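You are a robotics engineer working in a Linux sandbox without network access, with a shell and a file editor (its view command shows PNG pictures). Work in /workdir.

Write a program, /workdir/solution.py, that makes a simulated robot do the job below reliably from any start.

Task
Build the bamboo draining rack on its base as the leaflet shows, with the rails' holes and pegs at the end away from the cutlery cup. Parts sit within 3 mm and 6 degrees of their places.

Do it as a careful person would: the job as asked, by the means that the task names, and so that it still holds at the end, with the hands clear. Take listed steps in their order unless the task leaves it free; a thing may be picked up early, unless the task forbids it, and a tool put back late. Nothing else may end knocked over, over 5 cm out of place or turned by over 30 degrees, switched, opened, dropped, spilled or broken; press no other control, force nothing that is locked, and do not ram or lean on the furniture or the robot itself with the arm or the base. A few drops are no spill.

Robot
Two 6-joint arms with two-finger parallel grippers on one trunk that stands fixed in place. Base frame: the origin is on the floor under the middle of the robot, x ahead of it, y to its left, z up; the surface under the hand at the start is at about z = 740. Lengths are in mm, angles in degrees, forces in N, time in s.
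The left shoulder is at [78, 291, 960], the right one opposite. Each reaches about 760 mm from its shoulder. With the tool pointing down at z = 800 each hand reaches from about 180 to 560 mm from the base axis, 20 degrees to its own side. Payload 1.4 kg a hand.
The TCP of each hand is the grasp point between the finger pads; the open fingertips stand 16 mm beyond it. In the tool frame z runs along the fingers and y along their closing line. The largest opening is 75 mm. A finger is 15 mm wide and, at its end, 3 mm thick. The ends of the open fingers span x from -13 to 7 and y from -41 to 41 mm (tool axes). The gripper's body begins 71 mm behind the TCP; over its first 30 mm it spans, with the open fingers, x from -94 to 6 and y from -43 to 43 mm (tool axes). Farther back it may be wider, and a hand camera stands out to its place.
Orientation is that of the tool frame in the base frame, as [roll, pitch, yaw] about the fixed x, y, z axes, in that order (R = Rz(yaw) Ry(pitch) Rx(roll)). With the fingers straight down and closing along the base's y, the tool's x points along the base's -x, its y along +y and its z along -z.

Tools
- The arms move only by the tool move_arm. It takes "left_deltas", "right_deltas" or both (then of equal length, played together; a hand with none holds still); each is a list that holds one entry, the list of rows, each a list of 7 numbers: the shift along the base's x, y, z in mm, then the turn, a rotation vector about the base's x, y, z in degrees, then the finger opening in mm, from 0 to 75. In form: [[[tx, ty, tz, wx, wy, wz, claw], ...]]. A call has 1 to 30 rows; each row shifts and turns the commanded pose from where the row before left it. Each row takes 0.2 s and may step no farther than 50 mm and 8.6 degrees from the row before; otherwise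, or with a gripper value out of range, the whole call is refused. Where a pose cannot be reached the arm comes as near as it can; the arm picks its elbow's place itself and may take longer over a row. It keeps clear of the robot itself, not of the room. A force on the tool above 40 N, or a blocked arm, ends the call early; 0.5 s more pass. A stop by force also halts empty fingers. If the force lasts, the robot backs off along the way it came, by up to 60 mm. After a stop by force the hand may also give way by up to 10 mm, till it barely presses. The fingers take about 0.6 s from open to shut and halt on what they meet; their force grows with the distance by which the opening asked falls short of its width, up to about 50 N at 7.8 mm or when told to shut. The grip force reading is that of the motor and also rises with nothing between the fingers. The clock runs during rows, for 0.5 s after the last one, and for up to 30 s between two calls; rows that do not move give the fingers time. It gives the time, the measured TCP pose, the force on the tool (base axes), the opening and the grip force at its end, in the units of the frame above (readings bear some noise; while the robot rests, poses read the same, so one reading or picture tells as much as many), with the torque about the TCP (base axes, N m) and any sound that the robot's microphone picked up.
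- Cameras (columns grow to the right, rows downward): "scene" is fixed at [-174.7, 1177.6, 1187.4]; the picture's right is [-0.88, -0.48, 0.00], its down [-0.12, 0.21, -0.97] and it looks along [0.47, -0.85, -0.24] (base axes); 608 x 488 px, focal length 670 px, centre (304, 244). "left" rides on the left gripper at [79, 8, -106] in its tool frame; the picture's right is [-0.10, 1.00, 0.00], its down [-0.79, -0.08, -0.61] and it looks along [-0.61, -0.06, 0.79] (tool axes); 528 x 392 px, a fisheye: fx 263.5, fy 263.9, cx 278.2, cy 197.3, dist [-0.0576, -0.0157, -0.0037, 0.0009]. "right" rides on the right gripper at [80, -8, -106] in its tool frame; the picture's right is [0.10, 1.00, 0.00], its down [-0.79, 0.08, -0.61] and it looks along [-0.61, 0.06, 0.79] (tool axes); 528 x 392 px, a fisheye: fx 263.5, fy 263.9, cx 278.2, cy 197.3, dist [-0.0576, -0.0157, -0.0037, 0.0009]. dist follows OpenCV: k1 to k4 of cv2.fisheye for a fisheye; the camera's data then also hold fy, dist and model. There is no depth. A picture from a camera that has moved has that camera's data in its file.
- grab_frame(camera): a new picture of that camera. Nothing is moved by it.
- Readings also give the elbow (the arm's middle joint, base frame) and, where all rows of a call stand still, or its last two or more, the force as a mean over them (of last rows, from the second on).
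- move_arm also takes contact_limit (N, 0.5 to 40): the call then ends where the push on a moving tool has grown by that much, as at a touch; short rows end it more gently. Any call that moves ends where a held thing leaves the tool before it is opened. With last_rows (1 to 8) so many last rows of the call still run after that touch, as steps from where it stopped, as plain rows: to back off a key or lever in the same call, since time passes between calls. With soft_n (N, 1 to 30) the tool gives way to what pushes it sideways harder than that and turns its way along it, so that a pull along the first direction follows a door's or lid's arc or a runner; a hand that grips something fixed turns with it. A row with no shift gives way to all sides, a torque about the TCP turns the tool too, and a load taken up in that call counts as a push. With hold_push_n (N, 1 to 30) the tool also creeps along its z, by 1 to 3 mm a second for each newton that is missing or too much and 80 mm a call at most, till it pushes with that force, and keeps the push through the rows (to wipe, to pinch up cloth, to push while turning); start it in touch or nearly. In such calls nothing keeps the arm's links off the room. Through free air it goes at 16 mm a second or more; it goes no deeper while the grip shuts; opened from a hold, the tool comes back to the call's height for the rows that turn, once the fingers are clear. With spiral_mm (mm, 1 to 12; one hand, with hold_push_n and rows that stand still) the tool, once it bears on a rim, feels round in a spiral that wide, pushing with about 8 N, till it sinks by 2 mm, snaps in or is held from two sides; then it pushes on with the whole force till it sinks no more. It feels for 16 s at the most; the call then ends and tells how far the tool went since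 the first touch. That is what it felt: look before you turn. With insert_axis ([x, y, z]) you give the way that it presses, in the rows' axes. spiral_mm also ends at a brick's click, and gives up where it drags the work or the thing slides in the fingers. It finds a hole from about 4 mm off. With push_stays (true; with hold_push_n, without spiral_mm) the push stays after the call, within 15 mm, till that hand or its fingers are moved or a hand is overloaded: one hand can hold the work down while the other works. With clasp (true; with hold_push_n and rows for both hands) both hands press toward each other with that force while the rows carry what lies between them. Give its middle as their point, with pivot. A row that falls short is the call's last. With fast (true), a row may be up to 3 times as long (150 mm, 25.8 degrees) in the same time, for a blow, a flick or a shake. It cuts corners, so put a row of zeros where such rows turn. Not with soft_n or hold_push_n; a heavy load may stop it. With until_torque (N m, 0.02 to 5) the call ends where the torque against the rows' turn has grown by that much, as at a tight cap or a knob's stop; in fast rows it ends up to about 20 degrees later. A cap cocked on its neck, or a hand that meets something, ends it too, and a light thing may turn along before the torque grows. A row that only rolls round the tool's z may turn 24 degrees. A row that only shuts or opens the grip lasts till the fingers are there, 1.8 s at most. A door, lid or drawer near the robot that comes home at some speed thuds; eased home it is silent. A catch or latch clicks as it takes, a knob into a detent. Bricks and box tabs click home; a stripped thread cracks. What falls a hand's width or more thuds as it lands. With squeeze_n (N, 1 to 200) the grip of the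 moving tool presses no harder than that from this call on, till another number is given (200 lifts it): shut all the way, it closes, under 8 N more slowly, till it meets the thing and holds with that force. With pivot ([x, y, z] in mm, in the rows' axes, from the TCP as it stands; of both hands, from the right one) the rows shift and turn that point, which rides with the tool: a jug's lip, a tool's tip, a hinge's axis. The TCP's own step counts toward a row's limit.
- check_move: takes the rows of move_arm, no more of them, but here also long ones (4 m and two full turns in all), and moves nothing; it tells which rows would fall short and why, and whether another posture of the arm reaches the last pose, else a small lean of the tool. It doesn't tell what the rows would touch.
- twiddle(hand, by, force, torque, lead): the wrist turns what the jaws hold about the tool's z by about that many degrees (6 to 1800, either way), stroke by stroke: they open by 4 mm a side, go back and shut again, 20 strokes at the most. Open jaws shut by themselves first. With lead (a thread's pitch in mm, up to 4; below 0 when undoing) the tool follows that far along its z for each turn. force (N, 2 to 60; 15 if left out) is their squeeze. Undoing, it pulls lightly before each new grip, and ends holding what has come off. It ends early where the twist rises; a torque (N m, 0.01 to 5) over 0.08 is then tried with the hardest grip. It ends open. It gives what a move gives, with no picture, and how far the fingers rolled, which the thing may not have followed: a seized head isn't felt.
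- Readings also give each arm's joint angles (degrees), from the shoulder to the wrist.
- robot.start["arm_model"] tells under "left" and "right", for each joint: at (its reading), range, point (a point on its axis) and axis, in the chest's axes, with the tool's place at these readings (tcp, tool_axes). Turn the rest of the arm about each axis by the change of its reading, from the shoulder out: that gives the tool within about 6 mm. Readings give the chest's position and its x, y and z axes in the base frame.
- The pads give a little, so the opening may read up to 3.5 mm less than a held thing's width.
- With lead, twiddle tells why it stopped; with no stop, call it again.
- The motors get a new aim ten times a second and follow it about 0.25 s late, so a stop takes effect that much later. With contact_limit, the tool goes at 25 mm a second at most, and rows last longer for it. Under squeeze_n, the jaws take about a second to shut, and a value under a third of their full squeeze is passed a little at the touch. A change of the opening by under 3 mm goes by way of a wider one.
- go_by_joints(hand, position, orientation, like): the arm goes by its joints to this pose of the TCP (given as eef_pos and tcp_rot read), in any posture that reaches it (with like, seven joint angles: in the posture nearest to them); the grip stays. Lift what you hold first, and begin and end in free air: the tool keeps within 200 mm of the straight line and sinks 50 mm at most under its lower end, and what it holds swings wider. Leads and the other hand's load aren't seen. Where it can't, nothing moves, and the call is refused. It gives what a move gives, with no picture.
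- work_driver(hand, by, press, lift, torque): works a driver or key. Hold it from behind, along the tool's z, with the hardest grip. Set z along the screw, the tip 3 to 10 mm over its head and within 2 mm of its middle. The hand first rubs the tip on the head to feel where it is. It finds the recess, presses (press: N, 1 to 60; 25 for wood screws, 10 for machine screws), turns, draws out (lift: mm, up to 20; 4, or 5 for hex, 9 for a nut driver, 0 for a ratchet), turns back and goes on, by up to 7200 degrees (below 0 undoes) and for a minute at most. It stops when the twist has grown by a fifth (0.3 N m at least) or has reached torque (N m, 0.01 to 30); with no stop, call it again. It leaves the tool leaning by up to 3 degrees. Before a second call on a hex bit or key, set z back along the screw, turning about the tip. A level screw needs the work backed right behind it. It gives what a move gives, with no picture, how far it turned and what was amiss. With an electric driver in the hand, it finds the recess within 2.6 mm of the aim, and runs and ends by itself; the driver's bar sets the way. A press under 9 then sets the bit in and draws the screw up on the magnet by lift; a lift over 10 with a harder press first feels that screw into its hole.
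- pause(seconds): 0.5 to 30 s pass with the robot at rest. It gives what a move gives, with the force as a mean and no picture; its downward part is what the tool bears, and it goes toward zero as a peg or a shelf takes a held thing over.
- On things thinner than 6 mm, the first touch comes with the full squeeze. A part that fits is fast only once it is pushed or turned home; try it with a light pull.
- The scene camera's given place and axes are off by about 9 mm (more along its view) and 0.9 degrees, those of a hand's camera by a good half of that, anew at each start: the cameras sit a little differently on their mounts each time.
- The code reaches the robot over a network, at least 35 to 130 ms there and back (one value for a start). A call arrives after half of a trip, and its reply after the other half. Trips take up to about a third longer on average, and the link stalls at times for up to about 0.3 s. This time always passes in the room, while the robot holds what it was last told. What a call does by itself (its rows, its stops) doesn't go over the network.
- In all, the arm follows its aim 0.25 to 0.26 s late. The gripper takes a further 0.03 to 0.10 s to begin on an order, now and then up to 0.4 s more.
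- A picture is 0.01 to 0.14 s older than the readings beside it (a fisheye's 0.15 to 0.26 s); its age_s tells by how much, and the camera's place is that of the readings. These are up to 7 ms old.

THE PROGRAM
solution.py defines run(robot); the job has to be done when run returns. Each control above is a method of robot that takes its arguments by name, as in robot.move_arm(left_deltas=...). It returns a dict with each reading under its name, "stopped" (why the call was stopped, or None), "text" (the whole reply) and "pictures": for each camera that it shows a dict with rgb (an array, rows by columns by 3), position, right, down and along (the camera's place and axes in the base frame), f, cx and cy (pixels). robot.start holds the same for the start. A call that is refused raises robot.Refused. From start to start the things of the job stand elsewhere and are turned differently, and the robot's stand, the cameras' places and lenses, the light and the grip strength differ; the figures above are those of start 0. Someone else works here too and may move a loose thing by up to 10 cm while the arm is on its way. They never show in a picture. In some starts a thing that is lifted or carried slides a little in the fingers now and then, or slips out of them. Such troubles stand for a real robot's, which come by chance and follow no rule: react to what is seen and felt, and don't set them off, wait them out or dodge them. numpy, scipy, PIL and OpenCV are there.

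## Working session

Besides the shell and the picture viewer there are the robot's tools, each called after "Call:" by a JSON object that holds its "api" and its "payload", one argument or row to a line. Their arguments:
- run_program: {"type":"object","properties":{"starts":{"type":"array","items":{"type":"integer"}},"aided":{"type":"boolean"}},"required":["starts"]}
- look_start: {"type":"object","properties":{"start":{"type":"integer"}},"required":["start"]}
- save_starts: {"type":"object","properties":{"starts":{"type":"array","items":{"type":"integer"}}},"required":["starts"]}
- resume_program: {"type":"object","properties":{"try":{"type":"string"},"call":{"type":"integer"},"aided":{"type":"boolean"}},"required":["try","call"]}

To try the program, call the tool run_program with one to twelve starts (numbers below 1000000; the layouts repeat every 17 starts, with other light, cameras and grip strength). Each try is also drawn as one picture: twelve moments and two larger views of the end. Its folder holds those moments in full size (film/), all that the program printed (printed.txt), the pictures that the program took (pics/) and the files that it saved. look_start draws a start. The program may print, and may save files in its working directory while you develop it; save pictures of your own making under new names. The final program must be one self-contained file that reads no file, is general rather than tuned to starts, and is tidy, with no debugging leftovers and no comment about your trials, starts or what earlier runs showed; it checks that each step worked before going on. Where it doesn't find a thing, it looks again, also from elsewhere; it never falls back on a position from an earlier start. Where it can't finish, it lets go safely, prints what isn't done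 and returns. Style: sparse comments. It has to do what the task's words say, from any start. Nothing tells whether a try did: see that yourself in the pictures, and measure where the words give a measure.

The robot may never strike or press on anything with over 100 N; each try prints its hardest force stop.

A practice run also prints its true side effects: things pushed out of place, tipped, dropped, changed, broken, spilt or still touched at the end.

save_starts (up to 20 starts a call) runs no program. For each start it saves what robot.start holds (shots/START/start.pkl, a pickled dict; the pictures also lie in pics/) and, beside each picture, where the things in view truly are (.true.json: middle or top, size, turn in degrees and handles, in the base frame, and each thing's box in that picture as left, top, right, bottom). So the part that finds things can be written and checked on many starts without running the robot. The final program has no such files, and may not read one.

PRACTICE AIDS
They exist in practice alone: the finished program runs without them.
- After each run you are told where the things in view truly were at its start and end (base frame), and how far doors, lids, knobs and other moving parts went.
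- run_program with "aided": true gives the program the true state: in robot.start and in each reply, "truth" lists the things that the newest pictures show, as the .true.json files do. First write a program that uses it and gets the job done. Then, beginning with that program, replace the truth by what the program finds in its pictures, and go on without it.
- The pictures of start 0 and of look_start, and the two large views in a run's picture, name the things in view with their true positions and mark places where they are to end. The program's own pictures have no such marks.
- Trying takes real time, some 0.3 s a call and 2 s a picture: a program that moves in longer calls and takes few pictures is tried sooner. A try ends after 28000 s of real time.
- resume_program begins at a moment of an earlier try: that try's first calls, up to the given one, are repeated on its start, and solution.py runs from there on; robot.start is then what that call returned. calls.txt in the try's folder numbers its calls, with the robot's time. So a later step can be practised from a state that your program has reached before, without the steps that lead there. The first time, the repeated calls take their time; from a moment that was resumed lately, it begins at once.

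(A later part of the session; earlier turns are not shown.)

```bash
cd /workdir && sed -n 560,1130p solution.py
```

```text
            for mover, step in zip(movers, np.linalg.solve(H, b).reshape(-1, 6)):
                mover.T = nudged(mover.T, step)
        if reach <= 3:
            break
        reach = max(3, 0.5 * reach)
    doubt = np.linalg.inv(H)
    for k, mover in enumerate(movers):
        mover.doubt = doubt[6 * k:6 * k + 6, 6 * k:6 * k + 6]
    return matches


def spread(*sigmas):
    return np.diag(np.square(sigmas).astype(float))


def whiteness(rgb):
    colours = rgb[cv2.dilate(rgb.max(-1), None) < CLIPPED].astype(float)
    least = colours.min(1)
    low, high = np.percentile(least, (90, 98))
    return np.median(colours[(least >= low) & (least <= high)], 0)


def plane(x0, x1, y0, y1, z, step):
    x, y = np.meshgrid(np.arange(x0, x1 + 1e-6, step), np.arange(y0, y1 + 1e-6, step))
    return np.stack([x, y, np.full_like(x, z)], -1)


def find_base(views, frame):
    """The rough pose of the dark base on its white board, in the robot's frame."""
    grid = plane(-200, 1100, -860, 860, FLOOR, 8.0)
    maps, count = np.zeros((*grid.shape[:2], 2), np.float32), np.zeros(grid.shape[:2], np.float32)
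    for view in views:
        u = view.pixels(apply(frame, grid))
        light, red, yellow = np.moveaxis(tones(sample(view.rgb, u)), -1, 0)
        dark = (red < -0.055) & (light < -0.15)
        white = (light > -0.35) & (np.abs(yellow) < 0.1) & ~dark
        maps += (np.stack([dark, white], -1) - 0.5) * view.sees(u)[..., None]
        count += view.sees(u)
    maps /= np.maximum(count, 1)[..., None]
    local, best = plane(-416, 416, -416, 416, 0, 8.0), (-np.inf, None)
    for yaw in range(-60, 61, 3):
        base, board = ((np.abs(local @ rz(yaw) - s.middle) < s.half)[..., :2].all(-1)
                       for s in (FIXTURES["base"], FIXTURES["board"]))
        stencil = np.stack([2.0 * base, board & ~base], -1).astype(np.float32)
        _, score, _, (i, j) = cv2.minMaxLoc(cv2.matchTemplate(maps, stencil, cv2.TM_CCORR))
        if score / stencil.sum() > best[0]:
            best = score / stencil.sum(), pose((*(grid[j, i, :2] + 416), 0), rz(yaw))
    return best[1]


# ---------------------------------------------------------------- finding parts

RESTS = {"end piece": (np.eye(3), rx(90)), "rail": (np.eye(3), rx(90)), "peg": (ry(90), np.eye(3)),
         "cup": (np.eye(3), rx(90), ry(90)), "divider": (np.eye(3), rx(90), ry(90))}
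FLIPS = (np.eye(3), rx(180), rz(180), ry(180))
SLIDES = {"end piece": range(12, 49, 12), "rail": range(15, 91, 15)}
AREA = (-215, 300, -600, 600)


def likeness(kind, view):
    """Per pixel, from 0 to 1: has it the colour of this kind of part?"""
    light, red, yellow = np.moveaxis(tones(cv2.GaussianBlur(view.rgb, (0, 0), 1.0)), -1, 0)
    if kind == "peg":
        margins = (red - 0.2) / 0.08, (1.35 * red - yellow) / 0.05, (yellow - 0.5 * red) / 0.05
    elif kind == "divider":
        off_base = view.without([Body("base", FIXTURES["base"], np.eye(4))])
        margins = (0.12 * off_base - 0.24 - red) / 0.08,
    elif kind == "cup":
        off_board = view.without([Body("board", FIXTURES["board"], np.eye(4))])
        margins = (0.16 - red) / 0.05, (red + 0.04) / 0.03, (0.26 - yellow) / 0.08, off_board - (0.1 + light) / 0.6
    else:
        margins = (yellow - 0.17) / 0.1, (yellow - np.minimum(1.8 * red, red + 0.21)) / 0.06
    return np.clip(0.5 + np.min(margins, 0), 0, 1).astype(np.float32)


def coverage(part, views, bodies):
    """The share of the part's visible surface that has its colour."""
    P = apply(part.T, part.shape.middle + 0.7 * (part.shape.points - part.shape.middle))
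    alike, seen = 0.0, 1e-9
    for view in views:
        u = view.pixels(P)
        shows = view.sees(u) & (cast(bodies, view.T[:3, 3], unit(P - view.T[:3, 3]))[1] == bodies.index(part))
        area = shows * cv2.contourArea(cv2.convexHull(u.astype(np.float32)))
        alike, seen = alike + sample(likeness(part.kind, view), u) @ area, seen + area.sum()
    return alike / seen


def guesses(kind, views, bodies, count=3):
    """Poses at rest that fill the room which has the part's colour in every view."""
    step, heights = 4.0, np.arange(TABLE + 2, TABLE + 150, 4.0)
    grid = plane(*AREA, 0, step)
    parts = [body for body in bodies if body.kind in SHAPES]
    alike = [part for part in parts if part.shape.paints[0] == SHAPES[kind].paints[0]]
    pictures = [(view, np.dstack([likeness(kind, view), view.without(alike) * view.depths(parts)])) for view in views]
    eyes = np.array([view.T[:3, 3] for view in views])[:, None, None]
    room = np.zeros((*grid.shape[:2], len(heights)), np.float32)
    for k, z in enumerate(heights):
        P = grid + (0, 0, z)
        like, depth = np.moveaxis([sample(maps, view.pixels(P)) for view, maps in pictures], -1, 0)
        seen = depth > np.linalg.norm(P - eyes, axis=-1)
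        room[..., k] = (0.7 * np.where(seen, like, 1).min(0) * seen.any(0)
                        + 0.3 * (like * seen).sum(0) / np.maximum(seen.sum(0), 2))
    above = np.array([0.0, 0.0, 3e4])
    rays = unit(grid.reshape(-1, 3) + (0, 0, BOARD) - above)
    depth = cast([body for body in bodies if body.kind not in HOLDERS], above, rays)[0]
    ground = np.maximum(above[2] + depth * rays[:, 2], TABLE).reshape(grid.shape[:2])
    low, high = ndimage.minimum_filter(ground, 3), ndimage.maximum_filter(ground, 17)

    def filled(P):
        cells = (P - (AREA[0], AREA[2], heights[0])) / step
        return ndimage.map_coordinates(room, np.moveaxis(cells[..., [1, 0, 2]], -1, 0), order=0, mode="nearest")

    chosen = []
    for rest in RESTS[kind]:
        half = np.abs(rest @ SHAPES[kind].half)
        core, shell = (np.array(list(itertools.product(*(np.linspace(-h, h, 2 + int(h / 14)) for h in size))))
                       for size in (np.maximum(half - 4, 0), half + 8))
        shell = shell[(np.abs(shell[:, :2]) > half[:2] + 7).any(1)]
        shell[:, 2] = np.clip(shell[:, 2], -half[2] / 2, half[2])
        spots = np.unique(np.vstack([np.c_[grid.reshape(-1, 3)[:, :2], np.round(z.ravel()) + half[2]]
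                                     for z in (low, high, (low + high) / 2)]), axis=0)
        fill = filled(spots[:, None] + np.outer((-0.6, 0, 0.6), (0, 0, half[2]))).mean(1)
        spots, found = spots[np.argsort(-fill)[:min(2500, (fill > 0.3).sum())]], []
        for yaw in np.arange(0, 180, np.clip(400 / half[:2].max(), 3, 45)):
            inner, outer = (filled(spots[:, None] + P @ rz(yaw).T).mean(1) for P in (core, shell))
            score = inner - 0.8 * outer
            found += [(score[k], pose(spots[k], rz(yaw) @ rest)) for k in np.argsort(-score)[:40] if score[k] > 0.15]
        most = len(chosen) + count
        for _, T in sorted(found, key=lambda f: -f[0]):
            if len(chosen) < most and not any(np.linalg.norm(T[:3, 3] - U[:3, 3]) < 12 and
                                              np.abs((T[:3, :3] * U[:3, :3]).sum(0)).min() > 0.96 for U in chosen):
                chosen.append(T)
    return chosen


def rims(views):
    """Poses of cups whose upper borders lie on bright lines or steps of the pictures."""
    local, found = plane(-56, 56, -56, 56, 0, 2.0), []
    for ground, rest in itertools.product((BOARD, TABLE), RESTS["cup"]):
        half = np.abs(rest @ SHAPES["cup"].half)
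        floor = ndimage.grey_opening if rest[2, 2] > 0.9 else ndimage.grey_erosion
        grid, lines, count = plane(*AREA, ground + 2 * half[2], 2.0), 0, 0
        for view in views:
            u = view.pixels(grid)
            light, seen = tones(sample(view.rgb, u))[..., 0], ndimage.minimum_filter(view.sees(u), 5)
            lines, count = lines + np.minimum(light - floor(light, 5), 0.25) * seen, count + seen
        lines, best = np.pad(lines / np.maximum(count, 2), 28).astype(np.float32), (-np.inf, None)
        for yaw in range(0, 180, 6):
            outward = (np.abs(local @ rz(yaw)) - half)[..., :2].max(-1) + 1.2
            stencil = np.exp(-(outward / 2) ** 2) - 0.4 * np.exp(-(outward / 5) ** 2)
            _, score, _, (i, j) = cv2.minMaxLoc(cv2.matchTemplate(lines, stencil.astype(np.float32), cv2.TM_CCORR))
            if score > best[0]:
                best = score, pose((*grid[j, i, :2], ground + half[2]), rz(yaw) @ rest)
        found.append(best[1])
    return found


def clearest(views, part, bodies, count=3):
    P = apply(part.T, box(-1, 1, -1, 1, -1, 1) * np.minimum(0.7 * part.shape.half, 30))
    others = [body for body in bodies if body.kind in SHAPES and body is not part]

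    def worth(view):
        eye = view.T[:3, 3]
        far = np.linalg.norm(P - eye, axis=1)
        return view.sees(view.pixels(P)) @ ((0.2 + (cast(others, eye, unit(P - eye))[0] > far)) / far)
    return views if len(views) <= count else sorted(views, key=worth)[-count:]


def merit(part, views, bodies, reach, share=0.42):
    """Fit the part to the views; above zero if it has its colour and more than this share of its outline."""
    views = clearest(views, part, bodies)
    found, part.shown = agreement(align([part], views, [part], bodies, reach))
    faint = {("divider", True): 0.1, ("cup", False): -1}
    coloured = coverage(part, views, bodies) > faint.get((part.kind, part.T[2, 2] > 0.9), share)
    return found - share * (part.shown + 5) if coloured else -part.shown


def settle(part, size, within=2.5):
    """Put a part that lies nearly flat on the table or the board quite flat on it, and set its doubt."""
    k = np.abs(part.T[2, :3]).argmax()
    up = part.T[:3, k] * np.sign(part.T[2, k])
    above = min((part.T[2, 3] - part.shape.half[k] - z for z in (TABLE, BOARD)), key=abs)
    lean = np.abs(np.delete(part.T[2, :3] * np.maximum(part.shape.half, 15), k)).max()
    if part.kind in HOLDERS and k == 2:
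        part.doubt = spread(0.5 * size, 0.5 * size, 0.3 * size, size, size, 0.5 * size)
    elif part.kind == "peg":
        part.doubt = spread(size, size, 0.2 * size, 0.3 * size, 0.3 * size, size)
    elif max(abs(above), lean) > within:
        part.doubt = spread(size, size, 0.4 * size, *[0.6 * size] * 3)
    else:
        part.T = nudged(part.T, np.r_[0, 0, -above, np.degrees(np.cross(up, (0, 0, 1)))])
        part.doubt = spread(size, size, 0.2, 0.2, 0.2, 0.6 * size)
    return part


def slides(kind):
    """Shifts along a long part; its long edges match after any of them."""
    return [pose((s * x, 0, 0)) for x in SLIDES.get(kind, ()) for s in (-1, 1)]


def ends(peg, views, tcp):
    """How clearly a held peg's colour, or its shade between the fingers, stops at its ends."""
    axis, inward, score = peg.T[:3, 2], np.arange(-8, 8.1, 0.5), 0
    step = inward * np.exp(-0.5 * (inward / 3) ** 2) / 18
    for view, end in itertools.product(views, (-1, 1)):
        tip = apply(peg.T, (0, 0, end * (peg.shape.half[2] - 1.5)))
        slant = min(abs(unit(tip - view.T[:3, 3]) @ axis), 0.97)
        u = view.pixels(tip + np.outer(peg.shape.half[0] * np.tan(np.arcsin(slant)) - inward, end * axis))
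        covered = sample(likeness("peg", view), u)
        if np.linalg.norm(tip - tcp[:3, 3]) < 35:
            covered = 4 * np.maximum(covered, np.clip((-1 - tones(sample(view.rgb, u))[:, 0]) / 0.3, 0, 1))
        score += covered @ step * view.sees(u[np.abs(inward) <= 2]).all()
    return score


def seek(kind, views, bodies, hints):
    """The best match for one more part of this kind, or None."""
    def tried(T, doubt, reach, bonus=0):
        part = Body(kind, SHAPES[kind], T, doubt)
        score = merit(part, views, bodies + [part], reach) + 4 * part.T[2, 2] - 4
        free = gap([part], bodies, 0) > -4 and all(np.linalg.norm(offset(part.T, b.T)[:3]) > 8
                                                   for b in bodies if b.kind == kind)
        return (score * (1 + bonus) if free else -np.inf), part

    tries = [tried(T, spread(7, 7, 4, 3, 3, 6), 16) for T in guesses(kind, views, bodies) + hints]
    tries += [tried(T, spread(3, 3, 1, 1, 1, 3), 6) for T in (rims(views) if kind == "cup" else ())]
    for _, part in sorted(tries, key=lambda t: -t[0])[:1]:
        tries += [tried(part.T @ slide, spread(4, 4, 2, 2, 2, 2), 8) for slide in slides(kind)]
    for _, part in sorted(tries, key=lambda t: -t[0])[:2]:
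        for flip in FLIPS[:4 if kind == "rail" else 2]:
            flat = settle(Body(kind, part.shape, part.T @ pose(R=flip)), 4, 16)
            tries += [tried(part.T @ pose(R=flip), spread(3, 3, 3, 3, 3, 3), 6), tried(flat.T, flat.doubt, 8, 0.15)]
    score, part = max(tries, key=lambda t: t[0], default=(0, None))
    return part if score > 0 else None


# ---------------------------------------------------------------- the arms

# What an arm's readings leave out, as typical values and their spreads.
ERRORS = {
    "stand": ((0, 0, 0, 0, 0, 0), (20, 20, 5, 0.7, 0.7, 3)),
    "mount": ((0, 0, 0, 0, 0, 0), (5, 5, 5, 0.35, 0.35, 0.35)),
    "zero": ((0, 0, 0, 0, 0, 0), (0.1, 1.5, 1.5, 2, 2, 2)),
    "sag": ((0, 0, 0, 0.7, 0, 0), (0.01, 0.2, 0.2, 0.7, 0.7, 0.01)),
    "play": ((-0.17, -0.07, -0.01, -0.08, -0.07, -0.04), (0.1, 0.05, 0.05, 0.1, 0.1, 0.1)),
    "scale": ((0, 0, 0, 0, 0, 0), (0.5, 0.5, 0.5, 0.7, 0.7, 0.7)),
    "local": ((0, 0, 0, 0, 0, 0), (0.05, 0.05, 0.05, 0.1, 0.1, 0.1)),
}
TYPICAL, UNSURE = (np.array([v[i] for v in ERRORS.values()], float).ravel() for i in range(2))
MOUNT, LOCAL = slice(6, 12), slice(36, 42)
Q_MIDDLE = np.array([0.0, 40.0, 80.0, 60.0, 90.0, 0.0])


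class Trouble(Exception):
    pass


def loads(hand, q):
    """The torque of the arm's weight on each joint."""
    T, points, axes = chain(hand, q)
    centres = np.vstack([(points[1:4] + points[2:5]) / 2, points[4], apply(T, (-44, 0, -90))])
    arms = centres[:, None] - points
    carried = np.tri(5, 6, 1) * np.array([1.3, 1.0, 0.45, 0.4, 0.7])[:, None]
    return 9.81e-3 * (carried * (arms[..., 0] * axes[:, 1] - arms[..., 1] * axes[:, 0])).sum(0)


def reading(reply, hand):
    return pose(reply[hand + "_eef_pos"], Rotation.from_euler("xyz", reply[hand + "_tcp_rot"], True).as_matrix())


def stride(A, B):
    """The step from A to B, as a share of the longest row."""
    d = offset(B, A)
    return max(np.linalg.norm(d[:3]) / 48.0, np.linalg.norm(d[3:]) / 8.3)


class Arm:
    """One arm. Its pictures teach it where its hand truly is."""

    def __init__(self, robot, hand):
        self.robot, self.hand = robot, hand
        pic = robot.start["pictures"].get(hand) or robot.grab_frame(camera=hand)["pictures"][hand]
        self.lens, self.white = Lens(pic), whiteness(pic["rgb"])
        self.aim = reading(robot.start, hand)
        axes = Rotation.from_matrix(np.c_[pic["right"], pic["down"], pic["along"]]).as_matrix()
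        self.given_mount = inv(self.aim) @ pose(pic["position"], axes)
        self.shoulder, self.frame, self.placed = pose((60, 300 * SIDE[hand], 960)), np.eye(4), False
        self.errors, self.doubt = TYPICAL.copy(), np.diag(UNSURE ** 2)
        self.q, self.lean = ik(hand, self.aim), np.zeros(6)
        self.width = robot.start[hand + "_gripper_width"]
        self.claw = min(self.width, OPEN)
        self.held, self.grip, self.grasp, self.stopped = None, None, None, False

    def stand(self, errors=None):
        return self.frame @ nudged(self.shoulder, (self.errors if errors is None else errors)[:6]) @ inv(self.shoulder)

    def mount(self, errors=None):
        return nudged(self.given_mount, (self.errors if errors is None else errors)[MOUNT])

    def skew(self, q, lean, errors=None):
        """True joint angles less their readings."""
        zero, sag, play, scale, local = (self.errors if errors is None else errors)[12:].reshape(5, 6)
        return zero + sag * loads(self.hand, q) + play * lean + scale * np.radians(q - Q_MIDDLE) + local

    def joints(self, errors=None):
        return self.q + self.skew(self.q, self.lean, errors)

    def tcp(self, errors=None):
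        return self.stand(errors) @ fk(self.hand, self.joints(errors))

    def camera(self, errors=None):
        return self.tcp(errors) @ self.mount(errors)

    def solve(self, T):
        return ik(self.hand, inv(self.stand()) @ T)

    def slack(self, q):
        return slack(None if q is None else q - self.errors[12:18])

    def bodies(self, q, width):
        stand = self.stand()
        T, points, axes = chain(self.hand, q)
        links = [Body("link", shape, stand @ pose(p, np.c_[np.cross(axes[1], z), axes[1], z]))
                 for shape, p, z in zip(LINKS, points[1:], unit(np.diff(points[1:5], axis=0)))]
        return gripper(stand @ T, width) + links

    def picture(self):
        rgb = self.robot.grab_frame(camera=self.hand)["pictures"][self.hand]["rgb"]
        return View(rgb, self.lens, self.camera(), self.white)

    def find_mount(self, view):
        """Learn the camera's place from the fingers in its picture."""
        fingers, camera = gripper(np.eye(4), self.width)[:2], view.T
        view.T = self.given_mount
        m = view.outline(fingers, fingers)
        inward = m["across"] * np.where(m["paint"][1] > 0, 0.012, -0.012)[:, None]
        light = np.minimum(tones(view.rgb)[..., 0], -0.7)
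        shifts = np.array(list(itertools.product(np.arange(-16, 17, 2.0), repeat=3)))
        outer, inner = (sample(light, view.pixels(m["P"] + s * inward - shifts[:, None])) for s in (-1, 1))
        view.T = shifted(view.T, shifts[(np.clip(outer - inner, -0.3, 0.3) @ m["weight"]).argmax()])
        view.doubt = np.diag(UNSURE[MOUNT] ** 2)
        found, expected = agreement(align([view], [view], fingers, fingers, 6))
        if found > 0.5 * expected:
            self.errors[MOUNT] = offset(view.T, self.given_mount)
            self.doubt[MOUNT, MOUNT] = view.doubt + spread(0.3, 0.1, 0.3, 0, 0, 0)
        view.T = camera

    def learn(self, view, base, wanted, bodies):
        """Place the view by what it shows, and correct the arm's errors and the loose base by that."""
        camera, stayed = self.camera(), (base.T, base.doubt)
        J = np.array([offset(self.camera(self.errors + d), camera) for d in 0.01 * np.eye(len(TYPICAL))]).T / 0.01
        doubt = J @ self.doubt @ J.T + spread(0.15, 0.15, 0.15, 0.03, 0.03, 0.03)
        blur = np.sqrt(np.diag(doubt + base.doubt) @ (1, 1, 1, 20, 20, 20))

        def cases():
            for reach in (6, 16, 36):
                if view.fit < GOOD_FIT or blur > reach / 3:
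                    yield reach, stayed, False
            if view.fit < GOOD_FIT and self.placed:
                yield 24, (self.frame @ find_base([view], self.frame), spread(8, 8, 0.01, 0.01, 0.01, 3)), True

        best = camera, doubt, *stayed
        for reach, (base.T, base.doubt), moved in cases():
            view.T, view.doubt = camera, doubt
            matches = align([view, base], [view], wanted, bodies, reach)
            (found, expected), (own, shown) = agreement(matches), agreement(matches, base)
            jump = offset(view.T, camera)
            fit = (found - 0.2 * jump @ np.linalg.solve(doubt, jump)) / expected
            proven = own > GOOD_FIT * shown + 20 and 5 < np.linalg.norm(offset(base.T, stayed[0])) < 130
            if fit > max(view.fit + 0.02, FAIR_FIT) and (proven or not moved):
                view.fit, best = fit, (view.T, view.doubt, base.T, base.doubt)
            view.T = camera
        view.T, view.doubt, base.T, base.doubt = best
        gain = self.doubt @ J.T @ np.linalg.inv(doubt)
        self.errors += gain @ offset(view.T, camera)
        self.doubt -= gain @ (doubt - view.doubt) @ gain.T
        self.placed |= view.fit > 0

    def play(self, path, claw=None, rest=0):
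        """Go through these true joint angles, aiming past each by the stiction; set the claw halfway."""
        aims, before = [self.aim], self.joints()
        for q in path:
            way = np.clip((q - before) / 0.04, -1, 1)
            aim = fk(self.hand, q - self.skew(q - self.errors[12:18], way) + way * STICTION)
            last, n = aims[-1], int(stride(aims[-1], aim)) + 1
            aims += [nudged(last, offset(aim, last) * (k + 1) / n) for k in range(n)]
            before = q
        aims += [aims[-1]] * rest
        claws = [self.claw] * max(0, len(aims) // 2 - 1)
        self.claw = self.claw if claw is None else float(claw)
        rows = [[*map(float, offset(b, a).round(5)), opening]
                for a, b, opening in zip(aims, aims[1:], claws + [self.claw] * len(aims))]
        for k in range(0, len(rows), 30):
            reply = self.robot.move_arm(**{self.hand + "_deltas": [rows[k:k + 30]]})
            stop = reply["stopped"] or "out of reach" * ("out of reach" in reply["text"])
            if stop:
                break
        self.aim, self.stopped = (reading(reply, self.hand), True) if stop else (aims[-1], self.stopped)
        self.read(reply)
        if self.held and self.claw == 0 and not self.holds():
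            raise Trouble("the %s slipped out of the %s hand" % (self.held.kind, self.hand))
        if stop:
            raise Trouble("the %s arm was stopped: %s" % (self.hand, stop))

    def holds(self):
        return max(self.grasp.width - 6, 0.25) < self.width < self.grasp.width + 6

    def read(self, reply):
        q = ik(self.hand, reading(reply, self.hand))
        q = np.delete(reply[self.hand + "_joint angles"], 2) if q is None else q
        keep = np.exp(-np.linalg.norm(q - self.q) / 25.0 - 0.02)
        self.errors[LOCAL] *= keep
        self.doubt[LOCAL] *= keep
        self.doubt[:, LOCAL] *= keep
        self.doubt[LOCAL, LOCAL] += (1 - keep ** 2) * np.diag(UNSURE[LOCAL] ** 2)
        aimed = ik(self.hand, self.aim)
        self.lean = np.zeros(6) if aimed is None else np.tanh(2.5 * (aimed - q) / STICTION)
        self.q, self.width = q, reply[self.hand + "_gripper_width"]

    def follow(self, path, speed=0.8, claw=None, rest=1):
        """Run along a path of joint angles, starting and ending gently."""
        path = np.array(path)
        poses = [fk(self.hand, q) for q in path]
        steps = np.maximum(list(map(stride, poses, poses[1:])), np.abs(np.diff(path, axis=0)).max(1) / 9)
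        way = np.r_[0, np.cumsum(steps + 1e-9)]
        n = int(way[-1] / speed) + 3
        pace = np.minimum(np.minimum(np.arange(n) + 1.0, n - np.arange(n) - 0.5), 2.2)
        marks = np.cumsum(pace) / pace.sum() * way[-1]
        self.play(np.array([np.interp(marks, way, joint) for joint in path.T]).T, claw, rest)

    def line(self, *poses):
        """Joint angles along straight lines from here through these poses."""
        poses = [self.tcp(), *poses]
        path = [self.solve(nudged(A, offset(B, A) * t)) for A, B in zip(poses, poses[1:])
                for t in np.linspace(0, 1, 3 + int(4 * stride(A, B)))[1:]]
        return [self.joints()] + [q for q in path if q is not None]

    def trim(self, T, share=0.3):
        """Put a share of what the hand is off T down to a drift of its aim; after a stop, all of it."""
        left = offset(fk(self.hand, self.joints()), inv(self.stand()) @ T)
        self.aim = nudged(self.aim, left if self.stopped else share * np.clip(left, -4, 4))
        expected, self.stopped = self.stopped, np.linalg.norm(left[:3]) > 20
        if self.stopped and not expected:
            raise Trouble("the %s arm didn't get to its place" % self.hand)

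    def reach(self, *poses, close=np.inf, speed=0.2):
        """Go through these poses in free air, and then to the last one again while the hand isn't close to it."""
        for patience in (1, 1.3, 1.6, 2):
            self.follow(self.line(*poses), speed)
            poses = poses[-1:]
            self.trim(poses[-1])
            if self.miss(poses[-1]) < close * patience:
                break

    def miss(self, T):
        return np.linalg.norm(offset(T, self.tcp()))


# ---------------------------------------------------------------- places and grasps

class Place:
    """Where a part belongs in the base's frame, how far it goes in, into what, and from how high."""

    def __init__(self, name, kind, T, depth, on="base", over=20):
        self.name, self.kind, self.T, self.depth, self.on, self.rise = name, kind, T, depth, on, depth + over


RAILS = (("far", 42), ("near", -42))
PLACES = [
    *(Place(side + " end piece", "end piece", pose((0, 125 * SIDE[side], FLOOR + 22.5)), 12) for side in HANDS),
    *(Place(side + " rail", "rail", pose((x, 0, FLOOR + 41), rz(-90)), 20, "end piece") for side, x in RAILS),
    *(Place("%s peg %d" % (side, k + 1), "peg", pose((x, 90 - 45 * k, FLOOR + 81.5)), 18, side + " rail")
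      for side, x in RAILS for k in range(3)),
    Place("cup", "cup", pose((0, -68, FLOOR + 42.5), rz(90)), 10, over=62),
    Place("divider", "divider", pose((0, -68, FLOOR + 56)), 82, "cup"),
]
TOLERANCE = np.array([2.8, 2.8, 2.8, 5, 5, 5])
TWINS = {kind: [pose(R=rz(a)) for a in range(0, 360, {"rail": 360, "peg": 15}.get(kind, 180))] for kind in SHAPES}

# The turn that takes y to the closing line, the width, the opening before, the points held,
# how far the fingertips pass them, and a cost.
PINCHES = {
    "end piece": [(rx(0), 12, 32, [(x, 0, z) for x in (0, -20, 20) for z in (10, 3, -5)], (8,), 0),
                  (rx(90), 45, 65, [(x, 0, 0) for x in (0, -20, 20, -61, 61)], (3.5,), 3),
                  (rz(90), 62.4, OPEN, [(0, 0, z) for z in (17, 20, 24, 28)], (0, 3.5), 4),
                  (rz(90), 17.2, 37.2, [(x, 0, z) for x in (-61.4, 61.4) for z in (17, 24, 28)], (0, 3.5), 6)],
    "rail": [*((rz(a), 20, 40, [(x, 0, 0) for x in (0, -22, 22, -45, 45, -68, 68)], (8,), 0) for a in (0, 180)),
             *((rz(a), 20, 27, [(x, 0, 0) for x in (0, -45, 45)], (-4,), 12) for a in (0, 180)),
             *((rx(a), 32, 52, [(x, 0, 0) for x in (-22, 22, 45, -68, 68)], (7,), 3) for a in (90, -90))],
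    "peg": [(rx(0), 12, 32, [(0, 0, 27), (0, 0, -27)], (9,), 0),
            (rx(0), 12, 32, [(0, 0, z) for z in (0, 27, -27)], (0, 4), 4)],
    "cup": [(rx(0), 52, 72, [(x, 0, z) for x in (0, -18, 18) for z in (29, 0, -25)], (8,), 0),
            (rz(90), 2.3, 22.3, [(-33.9, 0, 32), (33.9, 0, 32)], (8,), 4),
            (rz(90), 69.6, OPEN, [(0, 0, z) for z in (0, -20, 20)], (-6,), 22)],
    "divider": [(rx(0), 3, 23, [(0, 0, z) for z in (42, 0, -30)], (7,), 0),
                (rz(90), 45, 65, [(0, 0, z) for z in (0, -25, 25)], (1,), 4)],
}
PAD = np.array([(x, 0, 16 - a) for a in np.arange(1, 30) for x in np.arange(5.5, -6.1 - 0.884 * a, -1)])


class Grasp:
    """A pose of the tool in a part's frame."""

    def __init__(self, T, width, opening, cost=0.0, leeway=2.0):
        self.T, self.width, self.opening, self.cost, self.leeway = T, width, opening, cost, leeway


def grasps(kind):
    part, found = Body(kind, SHAPES[kind], np.eye(4)), []
    for turn, width, opening, points, depths, cost in PINCHES[kind]:
        for point, beyond, tilt in itertools.product(points, depths, range(-180, 180, 10)):
            T = pose(point, turn @ ry(180 - tilt)) @ pose((0, 0, beyond - 16))
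            area = (part.shape.distance(apply(T, PAD + (0, width / 2 - 0.8, 0))) < 0).sum()
            if area >= 22 and gap(gripper(T, width + 8), [part], 2) > 1.2:
                leeway = min(1 + area / 150, 2.5 if opening > width + 10 else 1.7)
                found.append(Grasp(T, width, opening, cost + 0.05 * np.linalg.norm(point) + 150 / area, leeway))
    return sorted(found, key=lambda grasp: grasp.cost)


def heights(shape, T, seat):
    """How far the corners of a part at T are above their places."""
    corners = box(*np.c_[shape.lo, shape.hi].ravel())
    return (apply(T, corners) - apply(seat, corners))[:, 2]


def upward(T):
    """The steepest way along the fingers' pads."""
    return unit((0, 0, 1) - T[2, 1] * T[:3, 1])


def hover(T, part):
    """The pose above T in which the fingers are clear of the part."""
    top = apply(part.T, part.shape.points)[:, 2].max()
    return shifted(T, upward(T) * np.clip(top + 32 - T[2, 3], 30, 70))


def strain(arm, q):
    """The cost of a posture that is near the joints' limits or stretched out."""
    room = arm.slack(q)
    if room < 3:
        return np.inf
    return 0.4 * max(0, 12 - room) + 0.2 * max(0, 50 - q[2]) + ((q[4] - 90) / 50) ** 2 + (q[5] / 120) ** 2


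# ---------------------------------------------------------------- moving about and looking

LOOKOUTS = {"left": ((-40, 40), (-40, 230), (-20, 400)),
            "right": ((-40, -60), (-80, -240), (-70, -430), (100, -440), (140, -300))}
PLAY = np.array([1.8, 1.8, 0, 0, 0, 0.6])
MARGINS = np.array([18, 46])
SWEEP = np.array([1, 1, 1, 0.6, 0.6, 0.4])


class Cell:
    """Both arms and what they know of the table."""

    def __init__(self, robot):
        self.arms = [Arm(robot, hand) for hand in HANDS]
        self.fixtures = [Body(kind, shape, np.eye(4)) for kind, shape in FIXTURES.items()]
        *self.marks, self.leaflet = self.fixtures
        self.base, self.parts, self.lost, self.busy = self.marks[0], [], [], self.arms[0]
        self.base.doubt = spread(3, 3, 0.01, 0.01, 0.01, 1)
        self.setbacks = Trouble, robot.Refused, ValueError, cv2.error

    def other(self, arm):
        return self.arms[arm is self.arms[0]]

    def obstacles(self, arm, *but):
        return [b for b in self.fixtures + self.parts if b not in but] + [Body("stand", STAND, arm.stand())]

    def clearance(self, arm, q, obstacles, enough):
```

```bash
cd /workdir && sed -n 1130,1420p solution.py
```

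```text
    def clearance(self, arm, q, obstacles, enough):
        *hand, upper, fore, wrist = arm.bodies(q, max(arm.width, arm.claw))
        if arm.held:
            hand.append(Body("load", arm.held.shape, hand[2].T @ arm.grip))
        return gap(hand + [fore, wrist], obstacles, gap([upper], hand[2:], enough))

    def route(self, arm, goal):
        """A path of joint angles to the goal that keeps off everything known, or None."""
        other, start, rng = self.other(arm), arm.joints(), np.random.default_rng(0)
        theirs = other.bodies(other.joints(), other.width)
        obstacles = self.obstacles(arm, arm.held) + theirs

        def room(q):
            return np.array([self.clearance(arm, q, obstacles, MARGINS[0] + 2),
                             gap(arm.bodies(q, arm.width), theirs, MARGINS[1] + 2)])

        def lifted(q, z, inward):
            T = fk(arm.hand, q)
            T[:2, 3] += inward * (arm.shoulder[:2, 3] - T[:2, 3])
            above = ik(arm.hand, raised(T, max(0, z - T[2, 3])))
            return above if arm.slack(above) > 1 else q

        def candidates():
            for z, inward in [(0, 0), *itertools.product(range(860, 1080, 35), (0, 0.12, 0.25, -0.15))]:
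                yield [lifted(q, z, inward) for q in (start, goal)]
            for _ in range(300):
                if least > 3:
                    tries = detour + rng.normal(size=(2, 6)) * rng.choice((0, 3, 10), (2, 1))
                    yield [q if arm.slack(q) > 1 else before for q, before in zip(tries, detour)]

        least, detour, best, ends = np.inf, None, None, (room(start), room(goal))
        for vias in candidates():
            corners = [start, *vias, goal]
            path = np.vstack([np.linspace(a, b, 2 + int(np.abs((b - a) * SWEEP).max() / 2))
                              for a, b in zip(corners, corners[1:])])
            way = np.r_[0, np.cumsum(np.abs(np.diff(path, axis=0)).max(1))][:, None]
            wanted, lack = np.minimum(MARGINS, np.minimum(ends[0] + way, ends[1] + way[-1] - way) - 2), 0
            for k in rng.permutation(len(path)):
                lack = max(lack, *(wanted[k] - room(path[k])))
                if lack >= least:
                    break
            else:
                least, detour, best = lack, vias, path
                if lack == 0:
                    break
        return best if least < 8 else None

    def travel(self, arm, T, claw=None):
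        goal = arm.solve(T)
        path = None if arm.slack(goal) < 0 else self.route(arm, goal)
        if path is None:
            raise Trouble("no free way for the %s arm" % arm.hand)
        arm.follow(path, 0.6 if arm.held else 0.85, claw)
        arm.trim(T, 0.15)

    def park(self, arm):
        s = SIDE[arm.hand]
        T = arm.stand() @ tool((290, 390 * s, 985), 20 * s)
        if stride(arm.tcp(), T) > 1:
            self.travel(arm, T)

    def snap(self, arm):
        view, other = arm.picture(), self.other(arm)
        view.free = view.without(gripper(arm.tcp(), arm.width)[:3] + other.bodies(other.joints(), other.width))
        return view

    def look(self, arm):
        """Take a picture, and correct the arm and the base with all on it by it."""
        before = self.base.T
        self.base.doubt = self.base.doubt + spread(0.15, 0.15, 0, 0, 0, 0.04)
        self.carry()
        for _ in range(2):
            view = self.snap(arm)
            view.balance()
            arm.learn(view, self.base, self.marks, self.fixtures + self.parts)
            if view.fit:
                break
        for part in self.parts:
            if part.place:
                part.T = self.base.T @ inv(before) @ part.T
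        self.carry()
        return view

    def carry(self):
        for arm in self.arms:
            if arm.held:
                arm.held.T = arm.tcp() @ arm.grip

    def find_grip(self, arm, views):
        """Measure how the part sits in the fingers; a slide shows well only in a second view."""
        part, tcp, fits = arm.held, views[0].T @ inv(arm.mount()), []
        before, J = tcp @ arm.grip, block_diag(tcp[:3, :3], tcp[:3, :3])
        J[:3, 3:] = tcp[:3, :3] @ np.radians(np.cross(np.eye(3), arm.grip[:3, 3])).T
        cases = [(shifted(before, -drop * upward(tcp)), size, reach)
                 for drop, size, reach in ((0, 1, 5), (0, 4, 10), (7, 4, 10), (4, 8, 24), (-8, 2, 6))]
        for part.T, size, reach in cases + [(before @ slide, 6, 10) for slide in slides(part.kind)]:
            part.doubt = J @ spread(size, 0.3, size, 0.5, size, 0.5) @ J.T
            matches = align([part], views, [part], self.fixtures + self.parts, reach, 0.05)
            fit = sum(found / (expected + 10) for found, expected in (agreement([m]) for m in matches))
            if part.kind == "peg":  # By its edge alone, the rim of a hole passes for the peg's foot.
                fit += 0.05 * ends(part, views, tcp) - 0.008 * abs(part.T[2, 3] - before[2, 3])
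            fits.append((fit - 0.03 * np.sqrt(size), part.T))
        part.T = max(fits, key=lambda fit: fit[0])[1]
        arm.grip = inv(tcp) @ part.T

    def confirm(self, part, views, size, share=0.33):
        """Fit the part again, up to some times size from where it was. Is it there?"""
        before, best = part.T, (0, part.T)
        for slide in [np.eye(4)] + slides(part.kind) * (size > 2):
            part.T = before @ slide
            if part.place:
                seat = self.base.T @ part.place.T
                part.T = nudged(seat, np.clip(offset(part.T, seat), -PLAY, PLAY))
                part.doubt = spread(*(0.5 * size * PLAY + 0.05))
            else:
                settle(part, size)
            score = merit(part, views, self.fixtures + self.parts, 3 + 3 * size, share)
            if score > 1.05 * best[0]:
                best = score, part.T
        part.T = best[1]
        return best[0] > 0

    def vantage(self, arm, point, distance, heading, slant, shunned=()):
        """A free pose from which the camera has the point well in view, or None."""
        for yaw, tilt, more in sorted(itertools.product((0, -20, 20, -45, 45, -80, 80), range(-20, 61, 10), (0, 60)),
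                                      key=lambda a: abs(a[0]) + abs(a[1] - slant) + a[2] / 2):
            back = (distance + more) * np.array([0.31, 0, -0.95]) + (-80, 0, 106)
            T = tool(point, heading + yaw, tilt) @ pose(back)
            q = arm.solve(T)
            if (arm.slack(q) > 4 and self.clearance(arm, q, self.obstacles(arm, arm.held), 30) >= 30
                    and gap(arm.bodies(q, 0), shunned, MARGINS[1]) >= MARGINS[1]):
                return T
        return None

    def post_watch(self, arm):
        """Set the other hand to look at this one's part from the side. Which arms see it then?"""
        other, tcp = self.other(arm), arm.tcp()
        across = tcp[:2, 1] * np.sign(tcp[:2, 1] @ (1, SIDE[arm.hand]))
        postures = [q for q in (arm.solve(raised(tcp, z)) for z in (-60, 0, 30)) if q is not None]
        shunned = [body for q in postures for body in arm.bodies(q, OPEN)]
        T = self.vantage(other, (tcp @ arm.grip)[:3, 3], 280, bearing(across), 30, shunned)
        try:
            if T is not None:
                self.travel(other, T, 0)
                return [arm, other]
        except Trouble:
            self.park(other)
        return [arm]

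    def find_rack(self):
        """Find the base in both cameras and calibrate the arms on it."""
        for arm in self.arms:
            arm.find_mount(arm.picture())
        T = find_base([self.snap(arm) for arm in self.arms], np.eye(4))
        for arm in self.arms:
            arm.frame = inv(T)

    def find_leaflet(self, views):
        """Narrow the room that is kept free for the leaflet down to where it stands."""
        best = GOOD_FIT
        for y in range(-75, 100, 30):
            body = Body("leaflet", LEAFLET, pose((270, y, 0)), spread(20, 20, 0.1, 0.1, 0.1, 6))
            found, expected = agreement(align([body], views, [body], self.marks + [body], 24))
            if found > best * expected:
                best, self.leaflet.shape, self.leaflet.T = found / expected, LEAFLET, shifted(body.T, (-6, 0, 0))

    def use(self, arm):
        self.busy = arm
        self.park(self.other(arm))

    def visit(self, arm, spots, distance=310):
        """Views of these spots, each given by x, y and a turn of the camera."""
        views = []
        for x, y, turn in spots:
            heading = 0.6 * bearing((x, y) - (arm.stand() @ arm.shoulder)[:2, 3]) + turn
            T = self.vantage(arm, (x, y, FLOOR), distance, heading, -8)
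            if T is not None:
                self.use(arm)
                self.travel(arm, T, 0)
                if not arm.placed:
                    arm.frame = inv(find_base([self.snap(arm)], arm.frame))
                views.append(self.look(arm))
        return [view for view in views if view.fit]

    def survey(self, turn=0):
        """Views of the whole table; with a turn, from other sides and behind the rack too."""
        views = []
        for arm in self.arms:
            behind = [(110, 130 * SIDE[arm.hand])] * bool(turn)
            views += self.visit(arm, [(*spot, turn) for spot in (*LOOKOUTS[arm.hand], *behind)])
        return views

    def inspect(self, x, y, turn):
        """Views of one spot from several sides."""
        arms = sorted(self.arms, key=lambda arm: arm is not self.busy)
        return [view for arm in arms for view in self.visit(arm, [(x, y, turn - 40), (x, y, turn + 40)], 290)]

    def missing(self, kind):
        return sum(place.kind == kind for place in PLACES) - sum(part.kind == kind for part in self.parts)

    def open_places(self):
        return [place for place in PLACES if not any(part.place is place for part in self.parts)]

    def lose(self, part):
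        self.parts.remove(part)
        self.lost.append(part)

    def examine(self, place, views):
        """Take up the part that is at this place, if there is one, as fitted if it sits home."""
        seat = self.seat(place)
        part = Body(place.kind, SHAPES[place.kind], seat, spread(0.8, 0.8, 3, 1.5, 1.5, 0.5))
        if merit(part, views, self.fixtures + self.parts + [part], 12, 0.35) <= 0:
            return False
        self.parts.append(part)
        if np.abs(heights(part.shape, part.T, seat)).max() < 4.5 and np.abs(offset(part.T, seat) / TOLERANCE).max() < 1:
            part.place = place
            if place.kind not in HOLDERS:
                self.confirm(part, views, 1)
        return part.place is place

    def take_stock(self, views):
        """Check the parts that these views show, and seek in them all whose place isn't known."""
        if not views:
            raise Trouble("the base wasn't seen")
        safe = [arm.held for arm in self.arms] + [under for part in self.parts if part.place
                                                  for under in self.supports(part.place)]
        for part in [part for part in self.parts if part not in safe]:
            copy = Body(part.kind, part.shape, part.T, spread(1, 1, 0.5, 1, 1, 1))
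            rest = [body for body in self.fixtures + self.parts if body is not part]
            gone = merit(copy, views, rest + [copy], 5, 0.25) <= 0 and copy.shown > 25
            if gone or not part.place and any(np.linalg.norm(offset(part.T, self.seat(place))[:3]) < 8
                                              for place in self.open_places() if place.kind == part.kind):
                self.lose(part)
        for place in self.open_places():
            near = [part for part in self.parts if part.kind == place.kind
                    and np.linalg.norm(offset(part.T, self.seat(place))[:3]) < 25]
            if self.missing(place.kind) and not near and (place.on == "base" or self.supports(place)):
                self.examine(place, views)
        for kind in ("peg", "divider", "rail", "end piece", "cup") * 2:
            for T in HOLDERS.get(kind, ()):
                part = Body(kind, SHAPES[kind], T, spread(1, 1, 0.3, 1, 1, 1))
                if (self.missing(kind) and gap([part], [p for p in self.parts if p.kind == kind], 5) == 5
                        and merit(part, views, self.fixtures + self.parts + [part], 6, 0.3) > 0):
                    self.parts.append(part)
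            hints = [part.T for part in self.lost[-4:] if part.kind == kind]
            while self.missing(kind) and (part := seek(kind, views, self.fixtures + self.parts, hints)):
                self.parts.append(part)

    def seat(self, place):
        """The pose for this place, as the base and the parts under it stand."""
        under = [part.T @ inv(part.place.T) @ place.T for part in self.supports(place)]
        if len(under) < 2:
            return under[0] if under else self.base.T @ place.T
        ends = [apply(part.T, (place.T[0, 3], 0, 18.5)) for part in self.supports(place)]
        along = ends[0] - ends[1]
        return pose(np.mean(ends, 0), rz(bearing(along * np.sign(along @ under[0][:3, 0]))))

    def supports(self, place):
        return [part for part in self.parts if part.place and place.on in (part.kind, part.place.name)]


# ---------------------------------------------------------------- planning

BACK = pose((0, 0, -45))
MEETING_COST, HOPELESS = 13.0, 1000.0
MEETING_SPOTS = [(x, y, z) for x, y in ((330, 0), (420, -60), (420, 60)) for z in (870, 950)]
ATTITUDES = [R for R in Rotation.random(700, random_state=1).as_matrix() if R[2, 2] < 0.2 and R[0, 2] > -0.4]


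class Hold:
    """An arm with a grasp on a part that is at T."""

    def __init__(self, arm, grasp, part, T, cost):
        self.arm, self.grasp, self.part, self.T, self.cost = arm, grasp, part, T, cost


def cheapest(holds):
    return min(filter(None, holds), key=lambda hold: hold.cost, default=None)


class Planner(Cell):
    def __init__(self, robot):
        super().__init__(robot)
        self.grasps = {kind: grasps(kind) for kind in SHAPES}

    def hold(self, arm, grasp, part, rise, *but):
        """The best way to have this grasp on the part and to raise it, or None."""
        ground = [b for b in self.fixtures if b.kind in ("table", "board") or b is self.base and not part.place]
        obstacles, choices, best = self.obstacles(arm, part, *but, *ground), [], None
        for twin in TWINS[part.kind]:
            at = part.T @ twin @ grasp.T
```

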